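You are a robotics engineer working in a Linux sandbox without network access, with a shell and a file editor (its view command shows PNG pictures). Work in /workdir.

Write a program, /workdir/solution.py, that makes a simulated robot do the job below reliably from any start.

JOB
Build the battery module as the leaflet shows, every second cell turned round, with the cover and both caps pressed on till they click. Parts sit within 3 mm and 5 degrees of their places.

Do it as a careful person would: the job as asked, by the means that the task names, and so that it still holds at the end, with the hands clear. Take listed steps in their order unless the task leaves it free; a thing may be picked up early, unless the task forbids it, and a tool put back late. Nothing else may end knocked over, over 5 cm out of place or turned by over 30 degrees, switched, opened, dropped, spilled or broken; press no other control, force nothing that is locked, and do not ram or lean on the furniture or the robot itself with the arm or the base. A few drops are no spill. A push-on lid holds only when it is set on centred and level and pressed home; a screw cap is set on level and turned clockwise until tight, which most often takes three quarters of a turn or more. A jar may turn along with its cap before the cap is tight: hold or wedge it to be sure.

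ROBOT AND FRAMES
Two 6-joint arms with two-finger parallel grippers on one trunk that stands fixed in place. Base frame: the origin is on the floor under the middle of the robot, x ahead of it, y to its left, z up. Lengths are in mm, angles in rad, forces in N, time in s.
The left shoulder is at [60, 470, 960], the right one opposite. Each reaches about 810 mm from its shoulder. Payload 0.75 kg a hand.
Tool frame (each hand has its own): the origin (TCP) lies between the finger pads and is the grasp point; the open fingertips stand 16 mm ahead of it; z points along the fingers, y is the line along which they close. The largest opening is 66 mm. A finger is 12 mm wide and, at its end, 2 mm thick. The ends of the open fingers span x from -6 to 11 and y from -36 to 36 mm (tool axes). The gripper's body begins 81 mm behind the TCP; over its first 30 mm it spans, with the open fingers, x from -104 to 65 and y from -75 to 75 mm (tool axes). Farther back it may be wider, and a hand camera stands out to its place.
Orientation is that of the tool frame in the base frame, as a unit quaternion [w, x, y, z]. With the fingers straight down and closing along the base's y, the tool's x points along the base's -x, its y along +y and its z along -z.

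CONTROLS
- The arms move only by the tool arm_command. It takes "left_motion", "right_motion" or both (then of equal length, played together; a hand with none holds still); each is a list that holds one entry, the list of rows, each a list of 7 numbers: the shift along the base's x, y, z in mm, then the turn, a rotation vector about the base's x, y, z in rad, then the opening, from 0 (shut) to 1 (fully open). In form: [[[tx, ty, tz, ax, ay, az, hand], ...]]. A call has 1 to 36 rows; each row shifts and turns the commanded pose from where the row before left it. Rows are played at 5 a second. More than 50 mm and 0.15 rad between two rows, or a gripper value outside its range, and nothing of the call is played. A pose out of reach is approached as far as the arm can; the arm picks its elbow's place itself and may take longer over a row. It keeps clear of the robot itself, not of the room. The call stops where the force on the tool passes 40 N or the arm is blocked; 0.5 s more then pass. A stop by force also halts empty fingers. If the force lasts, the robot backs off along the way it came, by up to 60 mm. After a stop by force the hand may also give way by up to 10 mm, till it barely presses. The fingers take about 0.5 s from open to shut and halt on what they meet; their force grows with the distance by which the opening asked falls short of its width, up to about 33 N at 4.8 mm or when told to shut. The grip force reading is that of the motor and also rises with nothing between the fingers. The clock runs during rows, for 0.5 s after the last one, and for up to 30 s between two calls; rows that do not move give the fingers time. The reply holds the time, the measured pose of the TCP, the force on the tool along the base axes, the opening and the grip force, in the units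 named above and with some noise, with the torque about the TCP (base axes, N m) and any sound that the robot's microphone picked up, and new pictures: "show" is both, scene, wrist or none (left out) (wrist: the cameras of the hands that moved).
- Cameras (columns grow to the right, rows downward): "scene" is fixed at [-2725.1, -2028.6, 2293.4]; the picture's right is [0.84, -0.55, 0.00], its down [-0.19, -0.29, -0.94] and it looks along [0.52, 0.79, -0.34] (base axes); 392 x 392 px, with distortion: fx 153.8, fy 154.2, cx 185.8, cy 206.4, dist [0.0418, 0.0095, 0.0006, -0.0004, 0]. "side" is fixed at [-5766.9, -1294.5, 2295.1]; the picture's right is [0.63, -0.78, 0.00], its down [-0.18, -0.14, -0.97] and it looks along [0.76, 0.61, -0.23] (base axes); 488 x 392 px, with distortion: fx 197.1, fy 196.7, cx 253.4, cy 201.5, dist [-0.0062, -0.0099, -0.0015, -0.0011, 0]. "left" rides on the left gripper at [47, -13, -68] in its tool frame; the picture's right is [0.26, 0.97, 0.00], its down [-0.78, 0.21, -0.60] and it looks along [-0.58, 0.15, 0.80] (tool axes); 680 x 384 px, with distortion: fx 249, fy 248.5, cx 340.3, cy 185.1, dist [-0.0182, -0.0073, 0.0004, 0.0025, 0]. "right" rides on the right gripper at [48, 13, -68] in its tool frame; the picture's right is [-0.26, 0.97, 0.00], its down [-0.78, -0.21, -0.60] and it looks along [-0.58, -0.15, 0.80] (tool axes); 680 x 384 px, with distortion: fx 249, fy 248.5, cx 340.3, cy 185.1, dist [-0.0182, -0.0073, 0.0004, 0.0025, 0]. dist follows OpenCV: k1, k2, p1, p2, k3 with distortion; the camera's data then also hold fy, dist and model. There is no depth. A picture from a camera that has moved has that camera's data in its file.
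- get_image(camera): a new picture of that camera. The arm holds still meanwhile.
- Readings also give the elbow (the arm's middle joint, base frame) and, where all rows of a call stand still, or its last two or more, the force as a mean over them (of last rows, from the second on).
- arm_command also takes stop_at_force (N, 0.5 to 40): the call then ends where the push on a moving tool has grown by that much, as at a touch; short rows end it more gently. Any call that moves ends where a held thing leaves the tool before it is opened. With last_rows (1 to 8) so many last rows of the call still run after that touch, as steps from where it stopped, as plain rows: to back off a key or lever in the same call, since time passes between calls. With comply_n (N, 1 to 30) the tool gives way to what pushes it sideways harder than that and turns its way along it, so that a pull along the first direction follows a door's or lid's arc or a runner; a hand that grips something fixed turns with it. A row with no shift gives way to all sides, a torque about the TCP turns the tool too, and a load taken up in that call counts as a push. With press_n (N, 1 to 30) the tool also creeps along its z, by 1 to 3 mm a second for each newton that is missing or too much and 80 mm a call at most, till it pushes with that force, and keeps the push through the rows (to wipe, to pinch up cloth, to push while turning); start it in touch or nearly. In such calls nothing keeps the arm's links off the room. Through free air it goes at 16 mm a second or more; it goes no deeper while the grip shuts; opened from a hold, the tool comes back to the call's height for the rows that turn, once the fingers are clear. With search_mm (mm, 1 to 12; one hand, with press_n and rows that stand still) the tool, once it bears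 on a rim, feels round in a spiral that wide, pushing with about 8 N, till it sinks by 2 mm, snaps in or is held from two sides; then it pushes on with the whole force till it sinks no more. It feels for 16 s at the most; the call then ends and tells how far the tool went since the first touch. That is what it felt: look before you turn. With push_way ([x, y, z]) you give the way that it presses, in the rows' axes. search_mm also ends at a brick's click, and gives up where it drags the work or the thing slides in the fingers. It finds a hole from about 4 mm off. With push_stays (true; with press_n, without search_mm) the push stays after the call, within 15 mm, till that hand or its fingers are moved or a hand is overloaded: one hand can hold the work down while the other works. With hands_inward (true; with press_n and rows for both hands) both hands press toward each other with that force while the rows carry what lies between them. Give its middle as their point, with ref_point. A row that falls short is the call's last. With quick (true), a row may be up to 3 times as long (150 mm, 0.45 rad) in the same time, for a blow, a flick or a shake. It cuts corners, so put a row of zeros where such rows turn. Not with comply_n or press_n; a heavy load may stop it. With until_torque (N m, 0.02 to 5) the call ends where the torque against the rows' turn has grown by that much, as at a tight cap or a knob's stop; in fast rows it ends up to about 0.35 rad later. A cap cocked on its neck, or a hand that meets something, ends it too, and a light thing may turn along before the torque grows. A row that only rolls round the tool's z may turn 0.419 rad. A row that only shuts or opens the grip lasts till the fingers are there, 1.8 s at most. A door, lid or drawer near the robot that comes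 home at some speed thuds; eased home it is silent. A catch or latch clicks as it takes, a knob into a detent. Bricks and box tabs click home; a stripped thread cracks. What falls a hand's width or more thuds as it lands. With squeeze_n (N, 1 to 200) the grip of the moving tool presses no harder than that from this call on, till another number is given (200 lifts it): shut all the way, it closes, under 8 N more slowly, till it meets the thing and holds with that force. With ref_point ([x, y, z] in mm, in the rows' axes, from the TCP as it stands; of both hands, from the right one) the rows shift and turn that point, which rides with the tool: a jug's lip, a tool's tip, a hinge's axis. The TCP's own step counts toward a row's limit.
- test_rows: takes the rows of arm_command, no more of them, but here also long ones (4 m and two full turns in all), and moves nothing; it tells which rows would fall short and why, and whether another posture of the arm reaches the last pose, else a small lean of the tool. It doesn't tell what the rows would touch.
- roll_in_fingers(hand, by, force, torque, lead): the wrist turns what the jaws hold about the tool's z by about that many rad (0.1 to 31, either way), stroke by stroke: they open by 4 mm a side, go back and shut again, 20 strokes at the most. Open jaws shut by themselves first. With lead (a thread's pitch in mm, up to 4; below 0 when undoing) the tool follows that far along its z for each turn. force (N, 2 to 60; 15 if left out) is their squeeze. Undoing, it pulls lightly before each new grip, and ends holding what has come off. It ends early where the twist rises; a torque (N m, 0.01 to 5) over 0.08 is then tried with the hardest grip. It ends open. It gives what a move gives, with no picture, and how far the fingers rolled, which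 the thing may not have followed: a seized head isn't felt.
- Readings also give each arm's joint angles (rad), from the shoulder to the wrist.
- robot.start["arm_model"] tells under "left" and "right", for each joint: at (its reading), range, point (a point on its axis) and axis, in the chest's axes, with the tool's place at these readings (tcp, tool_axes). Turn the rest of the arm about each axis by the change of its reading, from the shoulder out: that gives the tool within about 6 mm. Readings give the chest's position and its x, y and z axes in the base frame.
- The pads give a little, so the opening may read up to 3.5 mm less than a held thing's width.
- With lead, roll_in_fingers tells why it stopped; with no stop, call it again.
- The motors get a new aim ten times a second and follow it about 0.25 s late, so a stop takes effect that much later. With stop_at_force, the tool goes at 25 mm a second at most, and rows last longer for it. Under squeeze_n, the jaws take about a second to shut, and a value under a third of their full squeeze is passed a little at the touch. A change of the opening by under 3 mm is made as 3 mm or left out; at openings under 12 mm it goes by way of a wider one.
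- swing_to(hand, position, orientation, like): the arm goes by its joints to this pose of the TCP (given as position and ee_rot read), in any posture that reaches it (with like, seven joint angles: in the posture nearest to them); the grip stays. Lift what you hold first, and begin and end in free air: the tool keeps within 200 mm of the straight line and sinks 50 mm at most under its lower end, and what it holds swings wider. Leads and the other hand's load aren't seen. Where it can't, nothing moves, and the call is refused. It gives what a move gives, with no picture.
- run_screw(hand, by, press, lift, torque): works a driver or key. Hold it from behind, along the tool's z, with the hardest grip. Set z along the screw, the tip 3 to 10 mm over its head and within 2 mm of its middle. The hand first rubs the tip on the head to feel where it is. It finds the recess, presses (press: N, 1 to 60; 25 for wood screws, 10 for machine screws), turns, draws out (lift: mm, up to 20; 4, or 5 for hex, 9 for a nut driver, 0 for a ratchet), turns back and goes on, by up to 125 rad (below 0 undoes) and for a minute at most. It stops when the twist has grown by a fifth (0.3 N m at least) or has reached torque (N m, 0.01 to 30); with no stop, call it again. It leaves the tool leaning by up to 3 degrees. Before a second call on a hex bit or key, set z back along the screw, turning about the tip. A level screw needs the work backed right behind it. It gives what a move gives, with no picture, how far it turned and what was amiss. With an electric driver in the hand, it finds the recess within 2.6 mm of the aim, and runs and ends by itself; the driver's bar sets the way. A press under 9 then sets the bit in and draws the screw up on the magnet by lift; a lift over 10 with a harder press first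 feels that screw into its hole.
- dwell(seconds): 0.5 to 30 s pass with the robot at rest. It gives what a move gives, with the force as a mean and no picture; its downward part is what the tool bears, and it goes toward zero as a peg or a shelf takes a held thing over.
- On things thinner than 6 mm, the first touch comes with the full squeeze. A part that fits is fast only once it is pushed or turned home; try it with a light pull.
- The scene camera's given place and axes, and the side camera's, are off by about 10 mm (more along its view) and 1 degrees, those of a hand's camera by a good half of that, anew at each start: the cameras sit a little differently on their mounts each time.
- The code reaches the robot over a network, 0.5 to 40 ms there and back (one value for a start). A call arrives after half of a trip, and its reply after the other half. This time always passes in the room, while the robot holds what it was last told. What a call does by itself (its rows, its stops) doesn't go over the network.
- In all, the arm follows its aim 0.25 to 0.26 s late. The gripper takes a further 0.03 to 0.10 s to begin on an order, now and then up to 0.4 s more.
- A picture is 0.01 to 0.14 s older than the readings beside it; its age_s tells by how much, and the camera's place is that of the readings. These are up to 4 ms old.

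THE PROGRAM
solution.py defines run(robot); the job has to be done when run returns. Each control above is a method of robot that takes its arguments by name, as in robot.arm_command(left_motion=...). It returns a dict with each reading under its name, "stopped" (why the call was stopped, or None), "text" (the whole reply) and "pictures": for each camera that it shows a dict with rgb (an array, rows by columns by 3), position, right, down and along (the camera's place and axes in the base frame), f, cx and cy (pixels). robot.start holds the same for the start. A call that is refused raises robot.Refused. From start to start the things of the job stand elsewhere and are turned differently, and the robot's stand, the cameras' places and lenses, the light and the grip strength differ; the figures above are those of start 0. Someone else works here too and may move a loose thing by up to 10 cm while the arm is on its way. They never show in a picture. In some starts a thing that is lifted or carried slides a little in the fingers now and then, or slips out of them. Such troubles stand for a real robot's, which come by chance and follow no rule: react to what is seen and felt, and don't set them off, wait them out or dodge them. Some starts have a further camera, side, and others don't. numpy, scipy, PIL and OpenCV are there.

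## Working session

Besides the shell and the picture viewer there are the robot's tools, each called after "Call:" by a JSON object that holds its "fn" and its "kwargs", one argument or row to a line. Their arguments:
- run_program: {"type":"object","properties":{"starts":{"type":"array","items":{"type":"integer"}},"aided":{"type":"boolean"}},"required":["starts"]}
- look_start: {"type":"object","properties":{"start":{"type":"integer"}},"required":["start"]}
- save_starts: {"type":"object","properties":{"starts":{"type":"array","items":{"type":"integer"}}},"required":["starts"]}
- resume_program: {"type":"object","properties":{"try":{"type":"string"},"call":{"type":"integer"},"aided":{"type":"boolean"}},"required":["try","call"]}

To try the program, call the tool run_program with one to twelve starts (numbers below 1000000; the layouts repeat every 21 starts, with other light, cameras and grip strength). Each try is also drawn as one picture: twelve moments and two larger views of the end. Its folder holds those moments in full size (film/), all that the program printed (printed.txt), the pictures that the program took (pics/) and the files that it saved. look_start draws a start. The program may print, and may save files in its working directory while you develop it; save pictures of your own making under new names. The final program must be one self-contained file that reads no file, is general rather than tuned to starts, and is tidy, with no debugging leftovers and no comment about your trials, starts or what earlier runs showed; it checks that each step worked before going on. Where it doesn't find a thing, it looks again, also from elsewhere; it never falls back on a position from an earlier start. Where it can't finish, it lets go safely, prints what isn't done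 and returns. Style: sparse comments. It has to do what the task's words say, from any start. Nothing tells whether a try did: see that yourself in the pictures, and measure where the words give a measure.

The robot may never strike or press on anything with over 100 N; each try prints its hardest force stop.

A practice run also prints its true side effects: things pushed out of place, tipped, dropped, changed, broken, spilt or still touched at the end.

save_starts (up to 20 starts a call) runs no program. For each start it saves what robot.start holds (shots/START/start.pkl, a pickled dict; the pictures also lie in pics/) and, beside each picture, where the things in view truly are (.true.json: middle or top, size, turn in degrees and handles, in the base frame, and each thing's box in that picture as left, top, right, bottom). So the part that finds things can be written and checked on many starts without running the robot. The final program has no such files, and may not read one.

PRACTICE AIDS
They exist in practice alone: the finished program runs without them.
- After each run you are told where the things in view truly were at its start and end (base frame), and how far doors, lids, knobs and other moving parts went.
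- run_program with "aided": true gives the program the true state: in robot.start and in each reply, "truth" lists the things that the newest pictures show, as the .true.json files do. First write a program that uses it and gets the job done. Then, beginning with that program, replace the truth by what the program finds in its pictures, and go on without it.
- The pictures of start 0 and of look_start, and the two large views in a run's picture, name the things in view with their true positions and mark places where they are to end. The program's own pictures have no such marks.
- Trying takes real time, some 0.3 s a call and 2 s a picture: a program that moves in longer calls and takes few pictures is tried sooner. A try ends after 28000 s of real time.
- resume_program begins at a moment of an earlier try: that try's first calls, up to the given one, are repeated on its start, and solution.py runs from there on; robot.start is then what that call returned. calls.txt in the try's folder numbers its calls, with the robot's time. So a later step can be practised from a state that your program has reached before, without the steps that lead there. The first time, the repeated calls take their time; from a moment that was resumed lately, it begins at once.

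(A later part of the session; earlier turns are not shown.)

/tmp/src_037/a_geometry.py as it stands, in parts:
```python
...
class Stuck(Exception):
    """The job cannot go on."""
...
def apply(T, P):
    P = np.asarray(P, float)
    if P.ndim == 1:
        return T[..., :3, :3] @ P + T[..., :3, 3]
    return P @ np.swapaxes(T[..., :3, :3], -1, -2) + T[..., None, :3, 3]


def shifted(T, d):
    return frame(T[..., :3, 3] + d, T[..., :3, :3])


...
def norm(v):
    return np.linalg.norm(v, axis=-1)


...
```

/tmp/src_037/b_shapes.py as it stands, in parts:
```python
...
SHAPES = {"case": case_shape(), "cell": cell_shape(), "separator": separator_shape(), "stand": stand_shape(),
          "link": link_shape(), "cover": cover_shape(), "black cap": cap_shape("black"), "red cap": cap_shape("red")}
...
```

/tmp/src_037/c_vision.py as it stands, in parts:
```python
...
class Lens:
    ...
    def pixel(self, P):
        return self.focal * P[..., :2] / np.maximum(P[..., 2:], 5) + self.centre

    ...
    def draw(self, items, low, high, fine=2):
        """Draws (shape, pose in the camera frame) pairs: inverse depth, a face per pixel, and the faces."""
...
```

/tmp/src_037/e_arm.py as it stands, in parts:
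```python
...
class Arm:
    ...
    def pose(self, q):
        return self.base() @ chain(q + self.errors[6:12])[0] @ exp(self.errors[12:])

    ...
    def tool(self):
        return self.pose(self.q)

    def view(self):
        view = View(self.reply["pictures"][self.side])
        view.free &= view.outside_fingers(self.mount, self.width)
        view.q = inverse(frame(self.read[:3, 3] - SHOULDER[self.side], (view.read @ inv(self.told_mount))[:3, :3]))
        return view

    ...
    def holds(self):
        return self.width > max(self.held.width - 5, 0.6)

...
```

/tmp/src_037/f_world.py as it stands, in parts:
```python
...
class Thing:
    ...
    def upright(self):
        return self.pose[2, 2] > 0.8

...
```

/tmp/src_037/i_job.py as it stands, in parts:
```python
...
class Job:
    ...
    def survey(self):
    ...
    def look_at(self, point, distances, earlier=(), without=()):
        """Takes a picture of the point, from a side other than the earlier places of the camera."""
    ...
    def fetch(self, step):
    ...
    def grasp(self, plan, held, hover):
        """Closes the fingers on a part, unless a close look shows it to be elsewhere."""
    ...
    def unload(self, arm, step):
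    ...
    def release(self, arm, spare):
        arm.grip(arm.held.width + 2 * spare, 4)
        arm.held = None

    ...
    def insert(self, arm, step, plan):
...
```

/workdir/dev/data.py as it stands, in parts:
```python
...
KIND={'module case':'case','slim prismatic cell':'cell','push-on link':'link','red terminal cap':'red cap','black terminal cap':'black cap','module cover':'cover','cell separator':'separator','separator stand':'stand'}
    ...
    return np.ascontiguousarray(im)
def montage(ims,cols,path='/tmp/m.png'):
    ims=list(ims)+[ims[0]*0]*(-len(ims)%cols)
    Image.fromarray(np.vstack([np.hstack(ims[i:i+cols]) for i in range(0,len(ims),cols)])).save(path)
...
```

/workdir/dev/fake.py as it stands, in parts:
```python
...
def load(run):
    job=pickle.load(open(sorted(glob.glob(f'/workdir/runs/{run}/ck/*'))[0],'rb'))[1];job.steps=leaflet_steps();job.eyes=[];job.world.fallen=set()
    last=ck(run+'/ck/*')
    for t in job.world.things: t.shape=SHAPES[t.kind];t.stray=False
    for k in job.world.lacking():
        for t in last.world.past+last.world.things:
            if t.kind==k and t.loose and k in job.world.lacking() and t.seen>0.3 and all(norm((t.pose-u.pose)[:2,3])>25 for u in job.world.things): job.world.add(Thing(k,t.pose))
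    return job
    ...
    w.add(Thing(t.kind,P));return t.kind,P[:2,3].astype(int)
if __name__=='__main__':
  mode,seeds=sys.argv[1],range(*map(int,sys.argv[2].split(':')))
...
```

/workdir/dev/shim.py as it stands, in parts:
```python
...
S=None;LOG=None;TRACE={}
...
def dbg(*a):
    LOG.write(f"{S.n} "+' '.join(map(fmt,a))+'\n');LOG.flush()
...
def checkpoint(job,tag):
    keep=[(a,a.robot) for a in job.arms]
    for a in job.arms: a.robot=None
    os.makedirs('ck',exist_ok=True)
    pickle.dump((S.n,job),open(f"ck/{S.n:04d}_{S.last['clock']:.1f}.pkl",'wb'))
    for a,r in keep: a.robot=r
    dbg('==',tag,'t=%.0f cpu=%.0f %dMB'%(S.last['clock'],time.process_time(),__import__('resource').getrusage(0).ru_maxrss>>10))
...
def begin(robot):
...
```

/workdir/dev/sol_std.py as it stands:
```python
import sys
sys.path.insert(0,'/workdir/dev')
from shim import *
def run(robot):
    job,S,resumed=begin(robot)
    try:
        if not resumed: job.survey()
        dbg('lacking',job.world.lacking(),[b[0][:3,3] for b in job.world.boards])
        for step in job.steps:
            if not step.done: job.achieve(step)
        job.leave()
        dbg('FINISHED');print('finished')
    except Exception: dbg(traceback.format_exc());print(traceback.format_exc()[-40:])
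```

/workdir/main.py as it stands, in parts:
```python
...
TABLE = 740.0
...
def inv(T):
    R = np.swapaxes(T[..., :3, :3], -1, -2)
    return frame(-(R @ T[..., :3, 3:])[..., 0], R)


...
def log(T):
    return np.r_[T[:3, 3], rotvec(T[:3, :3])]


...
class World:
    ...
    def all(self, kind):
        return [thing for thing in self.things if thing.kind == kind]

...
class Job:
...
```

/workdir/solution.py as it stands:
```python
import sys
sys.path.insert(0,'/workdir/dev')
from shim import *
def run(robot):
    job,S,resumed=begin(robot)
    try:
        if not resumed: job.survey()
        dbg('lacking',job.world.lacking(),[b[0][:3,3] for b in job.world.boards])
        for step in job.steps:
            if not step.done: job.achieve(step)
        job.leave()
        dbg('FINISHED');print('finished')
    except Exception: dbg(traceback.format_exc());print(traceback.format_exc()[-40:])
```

```bash
cd /workdir; cat > dev/slips.py <<'E'
import sys,glob,re
for d in sorted(sum((glob.glob(f'/workdir/runs/{a}*_start*') for a in sys.argv[1:]),[])):
    out=[];n=0
    for l in open(d+'/log.txt'):
        w=l.split()
        if len(w)>2 and w[1]=='pick': kind=w[2]
        if len(w)>2 and w[1]=='width': n+=1
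        m=re.match(r'(\d+) grip (\S+) (\d+) \[(.*)\|(.*)\]',l)
        if m:
            p=[float(x) for x in (m[4]+m[5]).split()]
            if max(map(abs,p[:3]))>2.5 or max(map(abs,p[3:5]))>3: out.append(f"{m[1]}:{kind[:4]} m{m[2]}/{m[3]} x{p[0]:.0f} y{p[1]:.0f} z{p[2]:.0f} r{p[3]:.0f},{p[4]:.0f},{p[5]:.0f}")
        if 'DROPPED' in l: out.append(w[0]+':DROP '+w[2])
    print(d[-11:],n,'; '.join(out))
E
python3 dev/slips.py 034 035 037
```

```text
034_start42 6 
034_start43 16 
034_start44 14 154:sepa m0.91/173 x-0 y1 z-6 r1,0,-0; 179:sepa m1.00/76 x3 y0 z-1 r-0,-2,-0; 292:link m0.89/115 x-0 y0 z-4 r-0,2,-0; 364:cove m0.85/657 x-0 y0 z-4 r0,-0,-0
034_start45 9 119:cell m0.91/505 x0 y0 z-4 r0,0,-0; 171:cell m0.61/310 x-3 y-0 z1 r-0,1,-0
034_start46 15 84:cell m0.94/490 x-1 y1 z-7 r1,1,0; 96:cell m0.94/485 x0 y0 z-6 r0,-0,0; 335:cove m0.84/540 x-0 y0 z-4 r0,0,-0; 342:cove m0.86/527 x1 y1 z-7 r1,-1,-0
034_start48 12 323:link m0.20/31 x-5 y-0 z1 r0,52,2; 325:link m0.26/55 x-5 y1 z-3 r1,28,2; 326:link m0.25/48 x-5 y1 z-3 r2,28,-0; 328:link m0.27/53 x-2 y0 z-2 r-0,14,-1; 329:link m0.28/57 x-4 y0 z-0 r0,17,-1; 330:link m0.30/59 x-3 y0 z-4 r-0,14,-2
034_start49 16 141:cell m0.95/464 x-0 y1 z-10 r1,-0,-0; 181:sepa m0.95/110 x-1 y0 z-5 r-0,1,-0
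034_start52 10 297:sepa m0.95/21 x-9 y-1 z-8 r-0,5,0; 311:sepa m0.94/16 x-5 y-1 z-4 r-0,3,0; 353:sepa m0.97/38 x-10 y-1 z-7 r-0,6,0
035_start63 18 
035_start68 18 117:DROP cell; 130:cell m0.89/460 x0 y-0 z-5 r-0,-0,0; 198:sepa m0.82/98 x-1 y0 z-4 r0,0,-0; 346:cove m0.82/556 x0 y0 z-3 r0,-0,-0
035_start71 6 121:cell m0.90/556 x0 y-0 z-3 r-0,-0,0; 148:DROP cell
035_start72 12 
035_start74 4 31:cell m0.71/310 x3 y0 z0 r0,-0,-0
035_start75 5 
035_start76 16 
035_start77 7 135:cell m0.77/326 x-5 y-1 z1 r-1,3,0
037_start78 15 
037_start79 17 161:cell m0.97/512 x-0 y1 z-6 r0,-0,-0; 297:DROP link; 428:cove m0.85/419 x0 y0 z-5 r0,-0,-0
037_start80 8 184:sepa m0.70/17 x5 y-0 z-4 r-0,-4,-0; 209:sepa m0.85/11 x-38 y-1 z7 r-0,27,1
037_start81 4 29:DROP cell; 89:DROP cell
037_start82 17 
037_start83 18 154:cell m0.68/305 x6 y0 z1 r0,-1,0; 156:cell m0.70/301 x3 y1 z-1 r1,-0,-0
037_start93 17 
037_start95 10 33:cell m0.77/334 x-1 y1 z-10 r0,0,0; 55:DROP cell; 107:cell m0.61/249 x-1 y-0 z-7 r0,0,-0; 159:cell m0.82/306 x3 y1 z0 r0,-1,1; 197:sepa m0.59/81 x-5 y2 z0 r1,3,0; 198:DROP separator
```

```bash
cd /workdir
cat > dev/inject.py <<'E'
"""practice only: opens the fingers in mid-move, to try the recovery from drops"""
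import numpy as np
class Dropper:
    def __init__(s,robot): s.r=robot;s.start=robot.start;s.Refused=robot.Refused;s.left=None;s.job=None
    def __getattr__(s,k): return getattr(s.r,k)
    def arm_command(s,**kw):
        key=[k for k in kw if k.endswith('_motion')][0];side=key[:-7];rows=kw[key][0]
        arm=s.job and next(a for a in s.job.arms if a.side==side)
        if s.left is None or not arm.held or not arm.held.firm or rows[-1][6]>0: return s.r.arm_command(**kw)
        if s.left>=len(rows):
            s.left-=len(rows);return s.r.arm_command(**kw)
        k,s.left=s.left,None;w=min((arm.width+7)/66,1)
        rows=rows[:k]+[r[:6]+[w] for r in (rows[k:k+2]+[[0.]*7]*2)[:2]]
        s.r.arm_command(show='none',**{key:[rows[:36]]})
        s.r.arm_command(show='none',**{key:[[[0.]*6+[w]]*3]})
        r=s.r.arm_command(show='none',**{key:[[[0.]*7]*4]});r=dict(r);r['stopped']='INJECTED: the held thing left the tool'
        return r
E
cat > dev/sol_collect.py <<'E'
import sys
sys.path.insert(0,'/workdir/dev')
from shim import *
from inject import Dropper
def run(robot):
    D=Dropper(robot);job,S,resumed=begin(D);D.job=job;w=job.world
    rng=np.random.default_rng(int(os.getcwd().split('_start')[-1]))
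    job.survey();real=Job.see
    def see(s,arm): checkpoint(s,'LOOK');return real(s,arm)
    def nope(*a): raise Stuck('reached')
    Job.insert=nope
    for step in job.steps[::-1]:
        step.on=();w.fallen=set()
        if not [t for t in w.all(step.kind) if t.loose]: continue
        D.left=int(rng.integers(4,12) if rng.random()<.5 else rng.integers(14,40))
        try:
            for _ in range(4):
                c=next((a for a in job.arms if a.held),None)
                job.unload(c,step) if c else job.fetch(step)
        except (Trouble,Stuck) as e: dbg('TROUBLE',str(e)[:60])
        D.left=None;c=next((a for a in job.arms if a.held),None)
        if not c: continue
        if c.holds(): job.release(c,6);c.held=None;T=c.tool()
        else: T=c.tool()@c.held.pose;c.held=None
        dbg('DROPPED',step.kind,T[:3,3]);w.fallen={step.kind};w.lost[step.kind]=T[:2,3];old=set(w.things);eyes=[]
        Job.see=see
        try:
            for d in (300,230):
                v=job.look_at(np.r_[T[:2,3],TABLE+10],(d,d+90),eyes)
                if v: eyes.append(v.pose[:3,3])
        except Trouble as e: dbg('TROUBLE',str(e)[:60])
        Job.see=real
        tr=[t for t in S.newest if KIND.get(t['name'])==step.kind]
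        if tr:
            t=min(tr,key=lambda t:norm(np.array(t['centre'])[:2]-T[:2,3]));dbg('REST',step.kind,'h=%.0f'%(T[2,3]-TABLE),np.array(t['centre'])-np.r_[T[:2,3],TABLE],'tilt',t.get('tilt'),'found',[np.degrees(np.arccos(min(u.pose[2,2],1))).round() for u in w.things if u not in old and u.kind==step.kind])
        for u in w.things:
            if u not in old and u.kind==step.kind: u.loose=False
    print('finished')
E
cp dev/sol_collect.py solution.py
```

```text
(no output)
```

Call:
{"fn": "run_program", "kwargs": {
  "starts": [100,101,106,109,112],
  "aided": true
}}

```text
start 100: the program ran to its end; ended at 796 s after 255 calls; force stops 0; side effects: none; picture: runs/038_start100/film.png
truly, at the start (base frame, mm): slim prismatic cell middle [440.0, -217.0, 795.0], turned 42.0 degrees; slim prismatic cell middle [689.0, 106.0, 795.0], turned -46.0 degrees; slim prismatic cell middle [460.0, 203.0, 795.0], turned 5.0 degrees; slim prismatic cell middle [510.0, 411.0, 795.0], turned -66.0 degrees; cell separator middle [612.0, -187.0, 792.0], turned -119.0 degrees; push-on link middle [414.0, -311.0, 748.0], turned -136.0 degrees; cell separator middle [582.0, -239.0, 792.0], turned -119.0 degrees; push-on link middle [503.0, -426.0, 748.0], turned -82.0 degrees; cell separator middle [553.0, -291.0, 792.0], turned -119.0 degrees; push-on link middle [553.0, -403.0, 748.0], turned 86.0 degrees; module cover middle [774.0, -341.0, 765.0], turned 160.0 degrees; black terminal cap middle [528.0, 288.0, 751.0], turned -136.0 degrees; module case middle [555.0, 0.0, 798.0], turned -90.0 degrees; separator stand middle [582.0, -239.0, 755.0], turned -119.0 degrees
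truly, at the end (base frame, mm): 
finished

start 101: the program ran to its end; ended at 688 s after 229 calls; force stops 0; side effects: none; picture: runs/038_start101/film.png
truly, at the start (base frame, mm): slim prismatic cell middle [362.0, -89.0, 795.0], turned -100.0 degrees; slim prismatic cell middle [612.0, 125.0, 795.0], turned -84.0 degrees; slim prismatic cell middle [572.0, 267.0, 795.0], turned -110.0 degrees; slim prismatic cell middle [489.0, 329.0, 795.0], turned -96.0 degrees; cell separator middle [527.0, -189.0, 792.0], turned -62.0 degrees; push-on link middle [351.0, -421.0, 748.0], turned 111.0 degrees; cell separator middle [555.0, -242.0, 792.0], turned -62.0 degrees; cell separator middle [583.0, -296.0, 792.0], turned -62.0 degrees; push-on link middle [327.0, -233.0, 748.0], turned -80.0 degrees; module cover middle [590.0, -454.0, 765.0], turned 87.0 degrees; red terminal cap middle [599.0, 335.0, 751.0], turned -75.0 degrees; module case middle [505.0, 0.0, 798.0], turned -90.0 degrees
truly, at the end (base frame, mm): slim prismatic cell middle [330.0, -187.0, 763.0], turned -16.0 degrees; slim prismatic cell middle [612.0, 119.0, 796.0], turned -95.0 degrees; slim prismatic cell middle [579.0, 254.0, 796.0], turned -102.0 degrees; slim prismatic cell middle [477.0, 335.0, 796.0], turned -96.0 degrees; cell separator middle [694.0, -50.0, 741.0], turned 139.0 degrees; push-on link middle [356.0, -425.0, 748.0], turned 113.0 degrees; cell separator middle [553.0, -246.0, 793.0], turned -55.0 degrees; cell separator middle [582.0, -297.0, 792.0], turned -55.0 degrees; push-on link middle [370.0, -227.0, 748.0], turned -76.0 degrees; module cover middle [671.0, -343.0, 769.0], turned 137.0 degrees; black terminal cap middle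 [602.0, 339.0, 751.0], turned -148.0 degrees; module case middle [505.0, 0.0, 798.0], turned -90.0 degrees; leaflet middle [829.0, 29.0, 873.0], turned -75.0 degrees; separator stand middle [554.0, -243.0, 755.0], turned -55.0 degrees
finished

start 106: the program ran to its end; ended at 665 s after 247 calls; force stops 0; side effects: none; picture: runs/038_start106/film.png
truly, at the start (base frame, mm): slim prismatic cell middle [448.0, -62.0, 795.0], turned 31.0 degrees; slim prismatic cell middle [513.0, 94.0, 795.0], turned 57.0 degrees; slim prismatic cell middle [610.0, 181.0, 795.0], turned 83.0 degrees; slim prismatic cell middle [394.0, 146.0, 795.0], turned -175.0 degrees; cell separator middle [480.0, -228.0, 792.0], turned -93.0 degrees; push-on link middle [727.0, -321.0, 748.0], turned 35.0 degrees; cell separator middle [477.0, -288.0, 792.0], turned -93.0 degrees; push-on link middle [567.0, -427.0, 748.0], turned 78.0 degrees; cell separator middle [474.0, -348.0, 792.0], turned -93.0 degrees; push-on link middle [632.0, -469.0, 748.0], turned 59.0 degrees; module cover middle [698.0, -186.0, 765.0], turned 82.0 degrees; red terminal cap middle [589.0, 379.0, 751.0], turned 125.0 degrees; module case middle [555.0, -100.0, 798.0], turned -90.0 degrees; separator stand middle [477.0, -288.0, 755.0], turned -93.0 degrees
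truly, at the end (base frame, mm): slim prismatic cell middle [447.0, -63.0, 796.0], turned 57.0 degrees; slim prismatic cell middle [505.0, 100.0, 796.0], turned 57.0 degrees; slim prismatic cell middle [606.0, 181.0, 796.0], turned 83.0 degrees; slim prismatic cell middle [390.0, 151.0, 796.0], turned 177.0 degrees; cell separator middle [281.0, -170.0, 741.0], turned 5.0 degrees; push-on link middle [727.0, -321.0, 748.0], turned 35.0 degrees; cell separator middle [472.0, -316.0, 793.0], turned -100.0 degrees; push-on link middle [564.0, -427.0, 748.0], turned 78.0 degrees; cell separator middle [468.0, -347.0, 804.0], turned -100.0 degrees; push-on link middle [599.0, -515.0, 748.0], turned 60.0 degrees; module cover middle [698.0, -185.0, 765.0], turned 56.0 degrees; black terminal cap middle [644.0, 350.0, 751.0], turned 110.0 degrees; red terminal cap middle [588.0, 275.0, 751.0], turned -84.0 degrees; separator stand middle [470.0, -317.0, 755.0], turned -100.0 degrees
finished

start 109: the program ran to its end; ended at 622 s after 210 calls; force stops 0; side effects: none; picture: runs/038_start109/film.png
truly, at the start (base frame, mm): slim prismatic cell middle [349.0, -73.0, 795.0], turned 22.0 degrees; slim prismatic cell middle [560.0, 134.0, 795.0], turned -2.0 degrees; slim prismatic cell middle [362.0, 105.0, 795.0], turned 27.0 degrees; slim prismatic cell middle [480.0, 248.0, 795.0], turned -3.0 degrees; cell separator middle [448.0, -280.0, 792.0], turned -83.0 degrees; push-on link middle [742.0, -471.0, 748.0], turned 155.0 degrees; cell separator middle [455.0, -339.0, 792.0], turned -83.0 degrees; push-on link middle [411.0, -167.0, 748.0], turned 173.0 degrees; cell separator middle [463.0, -399.0, 792.0], turned -83.0 degrees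; push-on link middle [664.0, -485.0, 748.0], turned -168.0 degrees; module cover middle [644.0, -346.0, 765.0], turned 101.0 degrees; black terminal cap middle [416.0, 285.0, 751.0], turned 76.0 degrees; red terminal cap middle [470.0, 380.0, 751.0], turned 176.0 degrees; module case middle [505.0, -100.0, 798.0], turned -90.0 degrees; separator stand middle [455.0, -339.0, 755.0], turned -83.0 degrees
truly, at the end (base frame, mm): 
finished

start 112: the program ran to its end; ended at 613 s after 223 calls; force stops 0; side effects: none; picture: runs/038_start112/film.png
truly, at the start (base frame, mm): slim prismatic cell middle [607.0, -170.0, 795.0], turned 125.0 degrees; slim prismatic cell middle [475.0, -2.0, 795.0], turned -68.0 degrees; slim prismatic cell middle [532.0, 97.0, 795.0], turned -163.0 degrees; slim prismatic cell middle [358.0, 110.0, 795.0], turned -114.0 degrees; cell separator middle [431.0, -389.0, 792.0], turned -111.0 degrees; push-on link middle [272.0, -323.0, 748.0], turned 166.0 degrees; cell separator middle [409.0, -445.0, 792.0], turned -111.0 degrees; push-on link middle [302.0, -240.0, 748.0], turned -130.0 degrees; cell separator middle [388.0, -501.0, 792.0], turned -111.0 degrees; push-on link middle [557.0, -314.0, 748.0], turned -24.0 degrees; module cover middle [582.0, -525.0, 765.0], turned -50.0 degrees; black terminal cap middle [389.0, 268.0, 751.0], turned -88.0 degrees; separator stand middle [409.0, -445.0, 755.0], turned -111.0 degrees; module case middle [455.0, -200.0, 798.0], turned -90.0 degrees
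truly, at the end (base frame, mm): slim prismatic cell middle [595.0, -198.0, 796.0], turned 127.0 degrees; slim prismatic cell middle [471.0, -2.0, 796.0], turned -68.0 degrees; slim prismatic cell middle [509.0, 115.0, 796.0], turned -163.0 degrees; slim prismatic cell middle [235.0, 149.0, 785.0], turned -126.0 degrees; cell separator middle [427.0, -342.0, 761.0], turned 55.0 degrees; push-on link middle [271.0, -323.0, 748.0], turned 166.0 degrees; cell separator middle [416.0, -448.0, 792.0], turned -111.0 degrees; push-on link middle [301.0, -240.0, 748.0], turned -130.0 degrees; cell separator middle [461.0, -351.0, 759.0], turned 55.0 degrees; module cover middle [577.0, -537.0, 765.0], turned -42.0 degrees; black terminal cap middle [419.0, -88.0, 752.0], turned -90.0 degrees; module case middle [455.0, -200.0, 798.0], turned -90.0 degrees; separator stand middle [409.0, -446.0, 755.0], turned -111.0 degrees; leaflet middle [793.0, -162.0, 873.0], turned -91.0 degrees
finished
```

```bash
cd /workdir; cp dev/sol_std.py solution.py; for r in runs/038*; do echo $r; grep "REST\|TROUBLE [^I]\|Error" $r/log.txt | cut -c1-90 | sed 's/REST //; s/np.float64//g' | tr '\n' ';'; echo; done
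```

```text
runs/038_start100
36 red cap h=136 (8.7 25.1 12.0) tilt 90 found [(90.0)];
runs/038_start101
39 red cap h=151 (2.1 -57.1 24.0) tilt 180 found [];53 black cap h=139 (-33.2 1.0 11.0) tilt 180 found [(47.0)];70 cover h=139 (-18.6 -21.7 29.0) tilt 2 found [(0.0)];85 link h=135 (-10.7 0.8 8.0) tilt 0 found [(0.0)];98 link h=135 (-5.6 3.7 8.0) tilt 0 found [(0.0)];100 TROUBLE no way to pick the link;113 separator h=73 (-5.2 2.5 52.0) tilt 0 found [(0.0)];127 separator h=171 (105.9 2.2 1.0) tilt 90 found [(90.0)];140 separator h=48 (-3.8 0.7 53.0) tilt 2 found [(0.0)];157 cell h=114 (-41.7 -104.7 23.0) tilt 89 found [(90.0)];175 cell h=106 (-10.4 3.6 56.0) tilt 0 found [(0.0)];187 cell h=42 (-14.2 0.3 56.0) tilt 0 found [(0.0)];205 cell h=13 (-1.7 -2.9 56.0) tilt 0 found [(0.0)];
runs/038_start106
36 red cap h=136 (30.6 -18.7 11.0) tilt 180 found [(47.0)];49 black cap h=34 (1.3 -3.8 11.0) tilt 0 found [(90.0)];71 cover h=60 (3.4 4.6 25.0) tilt 0 found [(0.0)];79 TROUBLE missed the link;96 link h=41 (-3.6 -3.3 8.0) tilt 0 found [(0.0)];108 link h=41 (-0.2 -2.3 8.0) tilt 0 found [(0.0)];127 separator h=91 (0.4 29.8 64.0) tilt 42 found [];141 separator h=48 (-2.4 -31.1 64.0) tilt 40 found [];153 TROUBLE the separator slipped out;157 separator h=44 (-3.3 -34.7 53.0) tilt 2 found [(90.0)];171 cell h=49 (-8.5 3.9 56.0) tilt 0 found [(0.0)];189 cell h=98 (7.1 -7.9 56.0) tilt 0 found [(0.0)];207 cell h=109 (9.1 -7.2 56.0) tilt 0 found [(0.0)];225 cell h=109 (8.2 -4.2 56.0) tilt 0 found [(0.0)];
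runs/038_start109

runs/038_start112
197 cell h=109 (9.5 -9.0 56.0) tilt 0 found [(0.0)];
```

```bash
cd /workdir; grep -v "== \|at pick\|width" runs/038_start109/log.txt | cut -c1-110 | head -24; python3 - <<'E'
import sys;sys.path.insert(0,'/workdir/dev')
from data import *
f=sorted(glob.glob('/workdir/runs/038_start109/ck/*'))[3]
n,job=pickle.load(open(f,'rb'));r=job.active.reply;print(f,r.keys(),r['text'][-300:]);print([ (t['name'],t['centre']) for t in r.get('truth',[])])
E
```

```text
22 pick red cap left (474.6 385.4 740.0) cost 3.5 0 8 True tilt 55 24 over 0.0 q2 1.78 
29 grip 0.87 119 [0.1 0.1 0.1 | 0.9 0.1 -0.2] 22.70
29 place red cap (479.8 -146.5 867.2) cost 1.8 0 True over 0.0 q2 0.77
30   # arm_command 
30 TROUBLE INJECTED: the held thing left the tool
30 DROPPED red cap (531.2 293.2 878.3)
35 pick black cap left (420.0 289.7 739.9) cost 1.0 0 8 True tilt 40 24 over 0.0 q2 2.08 
42 grip 1.00 109 [-0.0 -0.7 0.6 | 0.2 0.2 0.0] 22.70
42 place black cap (479.8 -47.3 867.2) cost 0.0 0 True over 0.0 q2 1.08
43   # arm_command 
43 TROUBLE INJECTED: the held thing left the tool
43 DROPPED black cap (495.5 13.1 890.8)
48 pick cover right (649.6 -341.9 740.0) cost 3.5 0.30 26 True tilt 30 14 over 0.0 q2 0.83 
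58   # arm_command 
58 TROUBLE INJECTED: the held thing left the tool
58 DROPPED cover (650.4 -342.2 777.6)
65 pick link 2-3 right (669.6 -481.9 740.0) cost 0.4 0 8 True tilt 20 18.20 over 0.0 q2 1.16 
74   # arm_command 
74 TROUBLE INJECTED: the held thing left the tool
74 DROPPED link (669.4 -480.3 779.6)
79 pick link 3-4 right (416.2 -163.1 740.0) cost 1.2 0 8 True tilt 35 16.20 over 0.0 q2 1.96 
86   # arm_command 
86 TROUBLE INJECTED: the held thing left the tool
86 DROPPED link (413.7 -163.4 778.9)
/workdir/runs/038_start109/ck/0048_176.2.pkl dict_keys(['stopped', 'text', 'clock', 'left_position', 'left_ee_rot', 'left_wrist_force', 'left_mean force', 'left_torque', 'left_width', 'left_grasp_force', 'left_joint angles', 'left_elbow', 'right_position', 'right_ee_rot', 'right_wrist_force', 'right_mean force', 'right_torque', 'right_width', 'right_grasp_force', 'right_joint angles', 'right_elbow', "left joints allow a turn about the tool's z of", 'chest position', 'chest axes', 'head pan, tilt', 'truth', 'pictures']) ht_joint angles: [-0.115, -0.347, 0.0, 2.025, -0.002, 1.461, -0.119]
right_elbow: [14.0, -464.9, 1262.0]
left joints allow a turn about the tool's z of: [0.524, -5.411]
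chest position: [-0.0, -0.1, 960.0]
chest axes: [[1.0, 0.0, 0.0], [0.0, 1.0, 0.0], [0.0, 0.0, 1.0]]
head pan, tilt: [-0.086, 0.705]
[]
```

```bash
cd /workdir; sed -n '/^def link_shape/,/^def joined/p' src/b_shapes.py | head -40; cat > dev/drops.py <<'E'
import sys;sys.path.insert(0,'/workdir/dev')
from data import *
import re
def drops(pat='038*'):
    for d in sorted(glob.glob('/workdir/runs/'+pat)):
        cur=None
        for l in open(d+'/log.txt'):
            m=re.match(r'(\d+) DROPPED (.*) \((.*)\)',l)
            if m: cur=dict(run=d,n=int(m[1]),kind=m[2],at=np.array(m[3].split(),float),looks=[]);yield cur
            m=re.match(r'(\d+) == LOOK',l)
            if m: cur['looks'].append(glob.glob(f'{d}/ck/{int(m[1]):04d}_*')[0])
def look(f):
    job=pickle.load(open(f,'rb'))[1];arm=job.active
    for t in job.world.things: t.shape=SHAPES[t.kind]
    v=arm.view();v.pose=arm.pose(v.q)@arm.mount;return job,arm,v
if __name__=='__main__':
    tiles=[]
    for c in list(drops()):
        if not c['looks'] or c['kind'] not in sys.argv[1].split(','): continue
        job,arm,v=look(c['looks'][0]);u=v.pixel(apply(inv(v.pose),np.r_[c['at'][:2],TABLE+20])).astype(int)
        r=int(sys.argv[2]);im=np.pad(np.uint8(v.image),((r,r),(r,r),(0,0)))[u[1]:u[1]+2*r,u[0]:u[0]+2*r][::-1,::-1]
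        im=cv2.resize(np.ascontiguousarray(im),(240,240));cv2.putText(im,f"{c['run'][-3:]}:{c['n']}",(3,14),0,.5,(255,255,255),1);tiles.append(im)
    tiles+=[tiles[0]*0]*(-len(tiles)%6)
    Image.fromarray(np.vstack([np.hstack(tiles[i:i+6]) for i in range(0,len(tiles),6)])).save('/tmp/m.png')
E
python3 dev/drops.py "separator,red cap,black cap" 110
```

```text
def link_shape():
    faces = stack([(8.1, 9, 3), (8.1, 9, 14.5), (6.6, 7.5, 16)], "orange")
    for s in (1, -1):
        faces += box(0, s * 26, -9, 9, 0, 3, "copper") + [(circle(s * PITCH / 2, 0, 3.05, 4.2, 12), "pit")]
    return Shape(faces, [(-26, 26, -9, 9, 0, 3), (-8, 8, -9, 9, 3, 16)], 2)


def cover_shape():
    faces = box(-53.5, 53.5, -76, 76, 0, 33, "cover") + patch(21.7, 44.2, -50.3, 50.3, 33.2, "white")
    faces += stack([(4, 28, 33), (7, 25, 33), (4, 28, 48), (7, 25, 48), (4, 25, 51)], "handle")
    for s, ring in ((1, "ring"), (-1, "red")):
        for radius, z, paint in ((16.5, 33.2, ring), (8.3, 33.22, "cover"), (7.1, 33.24, "hole")):
            faces.append((circle(-POST, s * 1.5 * PITCH, z, radius, 24), paint))
    return Shape(faces, [(-53.5, 53.5, -76, 76, 0, 33), (-7, 7, -28, 28, 33, 51)], 1)


def cap_shape(paint):
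    faces = lathe(0, [(11.95, 5.8), (11.95, 19.9), (10, 22)], paint, 20) + lathe(0, [(5.8, 0), (6.6, 0.6), (6.6, 5.8)], paint, 16)
    return Shape(faces, [(-10.5, 10.5, -10.5, 10.5, 0, 22)], 0)


def joined(shape, others):
```

View /tmp/m.png

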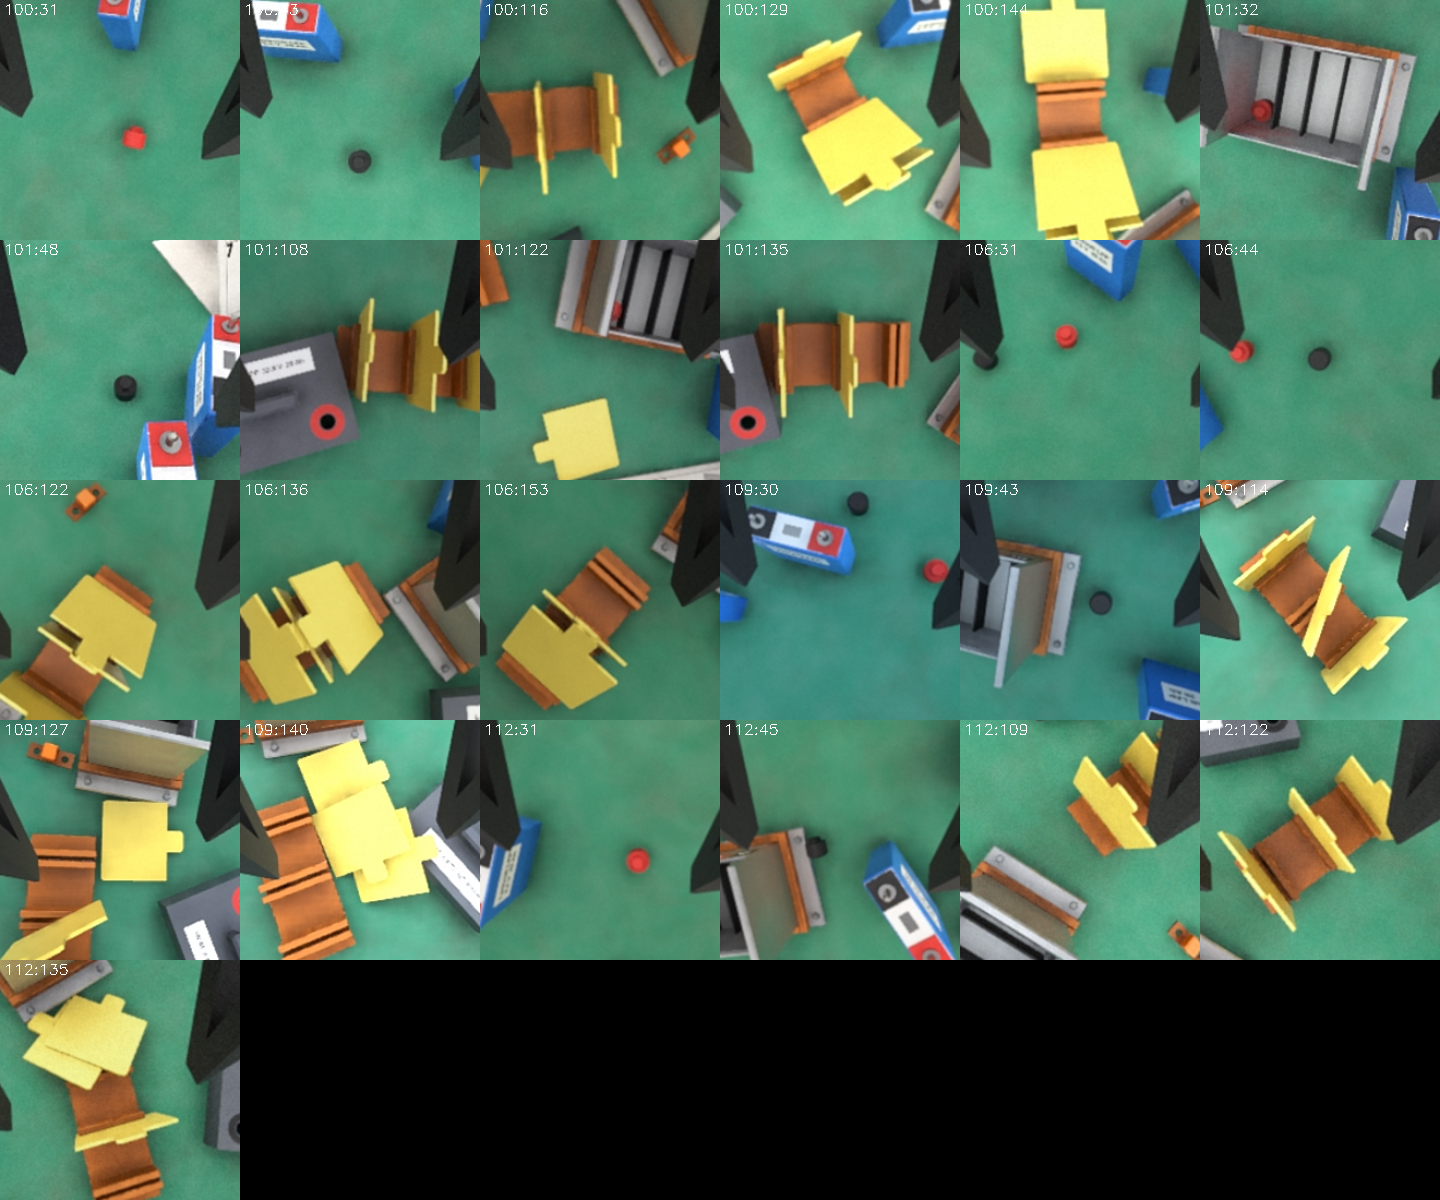

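```bash
cd /workdir
sed -n '/    def agreement/,/    def fit/p' src/c_vision.py | head -60; sed -n '/def outside_fingers/,/^    def /p' src/c_vision.py | head -20; cat /tmp/sep.py | head -12
```

```text
    def agreement(self, items):
        """Shares of the first item: in plain view, coloured as drawn, and showing the bare mat."""
        shape, T = items[0]
        window = self.window(shape, T, 0)
        if window is None:
            return 0.0, 0.0, 0.0
        low, high = window
        _, index, faces = self.draw(items, low, high, 1)
        area = np.s_[low[1]:high[1], low[0]:high[0]]
        own = (faces[index, 0] == 0) & self.free[area]
        if own.sum() < 40:
            return 0.0, 0.0, 0.0
        whole = cv2.contourArea(cv2.convexHull(np.float32(self.pixel(apply(T, shape.vertices)))))
        hues, core = self.hues[area][own], cv2.erode(np.uint8(own), np.ones((5, 5), np.uint8))[own]
        bare = core @ (1.0 * (hues == GREEN)) / (core.sum() + 30.0)
        return own.sum() / whole, SUITS[faces[index[own], 1].astype(int), hues].mean(), bare

    def favour(self, items):
        """By how many pixels the first item suits the picture better as it is than turned round."""
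        (shape, T), suits = items[0], []
        low, high = self.window(shape, T, 6)
        area = np.s_[low[1]:high[1], low[0]:high[0]]
        for pose in (T, T @ HALF_TURN):
            _, index, faces = self.draw([(shape, pose)] + items[1:], low, high, 1)
            suits.append(SUITS[faces[index, 1].astype(int), self.hues[area]] * (faces[index, 0] == 0))
        return (suits[0] - suits[1])[self.free[area]].sum()

    def stray(self, T, others):
        """The area, in square mm, of the yellow that shows over a seated separator and should not."""
        region = np.zeros(self.free.shape, np.uint8)
        cv2.fillConvexPoly(region, cv2.convexHull(np.int32(self.pixel(apply(T, corners(-65, 65, -2, 2, 70, 125))))), 1)
        _, index, faces = self.draw([(SHAPES["separator"], T)] + others, (0, 0), self.size, 1)
        drawn = cv2.dilate(np.uint8(faces[index, 1] == PAINTS.index("yellow")), np.ones((5, 5), np.uint8))
        return ((self.hues == YELLOW) & self.free & (region > drawn)).sum() * (norm(apply(T, 85 * UP)) / self.focal[0]) ** 2

    def edges(self, items, reach):
        """Points on the drawn edges of the first item, and shifts along their normals that suit the picture."""
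        window = self.window(*items[0], 12)
        if window is None:
            return None
        low, high = window
        depth, index, faces = self.draw(items, low, high)
        area, paints = np.s_[low[1]:high[1], low[0]:high[0]], faces[:, 1].astype(int)
        shade = 0.72 + 0.28 * np.clip(faces[:, 2:] @ self.pose[2, :3], -0.5, 1)
        face = index[::2, ::2]
        pure = cv2.morphologyEx(face, cv2.MORPH_GRADIENT, np.ones((3, 3))) == 0
        pure &= self.free[area] & (SUITS[paints[face], self.hues[area]] > 0.45)
        colours = 3 * np.c_[np.array(list(PAINT.values()))[paints] * shade[:, None], np.ones(len(faces))]
        np.add.at(colours, face[pure], np.c_[self.image[area][pure], np.ones(pure.sum())])
        colours = np.float32(colours / colours[:, 3:] - (0, 0, 0, 1))
        colours[0] = 0, 0, 0, 1
        drawn = cv2.resize(colours.take(index, 0), (high - low).tolist(), interpolation=cv2.INTER_AREA)
        beside = cv2.erode(np.float32((drawn[..., 3] > 0.99) & self.free[area]), np.ones((min(reach, 12) + 3,) * 2))[..., None]
        ground = cv2.blur(np.dstack([self.image[area] * beside, beside]), (25, 25)) + 0.01 * np.float32([*PAINT["mat"], 1])
        drawn = drawn[..., :3] + drawn[..., 3:] * ground[..., :3] / ground[..., 3:]
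        blur, step = (0.6, 0.5) if reach < 8 else (1.1, 1.0)
        drawn = cv2.GaussianBlur(drawn, (0, 0), blur + 0.4)
        gx, gy = (cv2.Sobel(drawn, cv2.CV_32F, *d, scale=1 / 8) for d in ((1, 0), (0, 1)))
        xx, yy, xy = (cv2.blur((a * b).sum(2), (3, 3)) for a, b in ((gx, gx), (gy, gy), (gx, gy)))
        g = np.sqrt((gx * gx + gy * gy).sum(2)) * (np.hypot(xx - yy, 2 * xy) > 0.8 * (xx + yy))
    def outside_fingers(self, mount, width):
        covered = np.zeros(self.size[::-1], np.uint8)
        blade = np.vstack([FINGER.reshape(-1, 3), (20, 5, -40)])
        for s, P in itertools.product((1, -1), (blade, KNUCKLE)):
            u = self.pixel(apply(inv(mount), (P + (0, width / 2, 0)) * (1, s, 1)))
            cv2.fillConvexPoly(covered, cv2.convexHull(np.rint(u).astype(np.int32)), 1)
        return cv2.dilate(covered, np.ones((5, 5), np.uint8)) == 0

    def draw(self, items, low, high, fine=2):
import sys,re;sys.path.insert(0,'/workdir/dev')
from data import *
def load(f):
    d=pickle.load(open(f,'rb'));v=View(d['picture']);v.free=np.unpackbits(d['free'])[:v.free.size].reshape(v.free.shape)>0;v.pose=d['pose']
    return v,d
if __name__=='__main__':
  for run in sorted(glob.glob('/workdir/runs/03[45]_start*')):
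    cur=None
    for l in open(run+'/log.txt'):
        m=re.match(r'\d+ == (\w+ \S+)',l)
        if m and 'above' not in l: cur=m.group(1)
        m=re.match(r'(\d+) (placed|inspect) (\S+)',l)
```

```bash
cd /workdir; cat > /tmp/ts.py <<'E'
import sys,re;sys.path.insert(0,'/workdir/dev');sys.path.insert(0,'/tmp')
from sep import *
def slide(v,T,others,S=np.arange(-8,16.)):
    shape=SHAPES['separator'];down=-v.pose[2,:3];k=np.ones((7,7),np.uint8)
    Y=np.uint8(v.hues==YELLOW)
    _,index,faces=v.draw(others,(0,0),v.size,1) if others else (0,np.zeros(Y.shape,int),np.zeros((1,5)))
    O=cv2.dilate(np.uint8(faces[index,1]==PAINTS.index('yellow')),k)
    M=np.array([v.draw([(shape,shifted(T,s*down))],(0,0),v.size,1)[1]>0 for s in S],np.uint8)
    D=np.array([cv2.dilate(m,k) for m in M]);missing=v.free&(cv2.dilate(Y,k)==0)
    a=(M&missing).sum((1,2));b=((Y&(O==0)&D.max(0))>D).sum((1,2))
    return S,a,b
for run in sorted(glob.glob('/workdir/runs/03[457]_start*')):
    L=open(run+'/log.txt').read();first=False;out=[]
    for l in L.split('\n'):
        if ' width ' in l: first=True
        m=re.match(r'(\d+) grip (\S+) (\d+) \[(.*)\|(.*)\]',l)
        if not m: continue
        f,first=first,False
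        if not f: continue
        v,d=load(f'{run}/ov/{int(m[1]):04d}_grip.pkl')
        if d['items'][0][0]!='separator': continue
        p=np.array((m[4]+m[5]).split(),float);p[3:]=np.radians(p[3:]);T=d['items'][0][1]@inv(exp(p))
        others=[(SHAPES[k],P) for k,P in d['items'][1:]]
        S,a,b=slide(v,T,others);c=a+b;ok=S[c<=c.min()+12]
        mid=apply(v.pose@T,SHAPES['separator'].middle);tr=[t for t in d['truth'] or [] if KIND.get(t['name'])=='separator']
        t=min(tr,key=lambda t:norm(t['centre']-mid)) if tr else None
        out.append(f"{m[1]}: h{m[3]} m{m[2]} true {'%.0f'%(mid[2]-t['centre'][2]) if t else '?'} fit {-p[2]:.0f} col {ok.min():.0f}..{ok.max():.0f} c0 {c[8]} min {c.min()}")
    if out: print(run[-2:],' | '.join(out))
E
python3 /tmp/ts.py
```

```text
43 176: h67 m1.00 true 0 fit -0 col -5..-3 c0 227.0 min 139.0 | 197: h96 m0.98 true 0 fit -0 col -5..-2 c0 78.0 min 54.0 | 231: h112 m0.98 true -1 fit -0 col -5..-3 c0 116.0 min 72.0
44 154: h173 m0.91 true 5 fit 6 col 5..7 c0 897.0 min 11.0 | 179: h76 m1.00 true 5 fit 1 col 7..11 c0 136.0 min 5.0 | 209: h98 m1.00 true -0 fit -0 col -2..1 c0 4.0 min 2.0
45 193: h45 m1.00 true -0 fit -0 col -3..-2 c0 172.0 min 113.0
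46 162: h80 m0.99 true 0 fit -0 col -2..4 c0 1.0 min 1.0 | 187: h97 m0.99 true -0 fit -0 col -2..3 c0 1.0 min 1.0 | 209: h99 m0.94 true 0 fit 0 col -2..4 c0 1.0 min 1.0
48 171: h151 m0.83 true -0 fit -0 col -1..0 c0 5.0 min 5.0 | 198: h100 m1.00 true 0 fit -0 col -6..-3 c0 162.0 min 114.0 | 228: h105 m0.97 true -0 fit -0 col -3..2 c0 5.0 min 4.0
49 179: h130 m1.00 true 0 fit -0 col -4..3 c0 6.0 min 6.0 | 203: h126 m0.96 true 0 fit -0 col -6..2 c0 6.0 min 5.0 | 221: h128 m0.96 true -0 fit -0 col -6..1 c0 3.0 min 3.0
52 295: h26 m0.90 true 0 fit -0 col -4..-2 c0 98.0 min 69.0 | 334: h44 m0.92 true 1 fit 0 col -5..-1 c0 110.0 min 86.0
63 208: h64 m1.00 true 0 fit -0 col -3..2 c0 1.0 min 1.0 | 226: h176 m0.98 true -0 fit -0 col -2..2 c0 0.0 min 0.0 | 245: h85 m1.00 true 0 fit -0 col -6..1 c0 11.0 min 9.0
68 196: h115 m1.00 true -0 fit -0 col -3..1 c0 0.0 min 0.0 | 225: h79 m0.98 true -0 fit -0 col -5..-1 c0 73.0 min 57.0 | 249: h115 m0.99 true -0 fit -0 col -3..1 c0 0.0 min 0.0
72 190: h84 m1.00 true -0 fit -0 col -5..0 c0 67.0 min 55.0 | 216: h100 m1.00 true 0 fit -0 col -3..3 c0 14.0 min 14.0 | 238: h135 m0.99 true 0 fit -0 col -4..2 c0 4.0 min 4.0
76 194: h86 m0.88 true -0 fit -0 col -4..1 c0 19.0 min 17.0 | 214: h148 m0.99 true 0 fit 0 col -4..0 c0 27.0 min 20.0 | 236: h93 m1.00 true 0 fit -0 col -3..3 c0 0.0 min 0.0
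77 159: h90 m0.99 true 0 fit -0 col -8..4 c0 4.0 min 3.0 | 187: h115 m0.98 true -0 fit -0 col -8..3 c0 2.0 min 1.0
78 163: h70 m1.00 true 0 fit -0 col -3..-1 c0 81.0 min 54.0 | 183: h100 m0.99 true 0 fit -0 col -5..-2 c0 114.0 min 72.0 | 209: h102 m0.93 true 0 fit -0 col -8..-5 c0 73.0 min 9.0
79 208: h16 m1.00 true -0 fit -0 col -2..-1 c0 120.0 min 99.0 | 231: h52 m1.00 true 1 fit -0 col -4..-2 c0 295.0 min 236.0 | 257: h57 m1.00 true 0 fit -0 col -3..-2 c0 236.0 min 181.0
80 184: h17 m0.70 true 1 fit 4 col 0..4 c0 168.0 min 166.0 | 209: h11 m0.85 true -0 fit -7 col 3..8 c0 310.0 min 266.0
82 175: h161 m0.98 true -0 fit -0 col -2..2 c0 0.0 min 0.0 | 202: h141 m0.97 true 0 fit -0 col -3..1 c0 5.0 min 4.0 | 225: h140 m0.95 true 0 fit 0 col -2..2 c0 2.0 min 2.0
83 188: h65 m1.00 true 0 fit -0 col -3..0 c0 51.0 min 45.0 | 210: h86 m1.00 true -0 fit -0 col -3..2 c0 7.0 min 6.0 | 266: h101 m1.00 true -0 fit -0 col -3..1 c0 11.0 min 7.0
93 177: h136 m0.98 true 0 fit -0 col -5..2 c0 6.0 min 6.0 | 195: h132 m0.99 true -0 fit -0 col -5..2 c0 5.0 min 3.0 | 219: h138 m0.99 true -1 fit -0 col -6..3 c0 2.0 min 2.0
95 197: h81 m0.59 true 10 fit -0 col 7..12 c0 433.0 min 23.0 | 209: h75 m1.00 true 0 fit -0 col -6..0 c0 57.0 min 47.0 | 236: h86 m1.00 true -1 fit -0 col -8..-2 c0 64.0 min 34.0
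```

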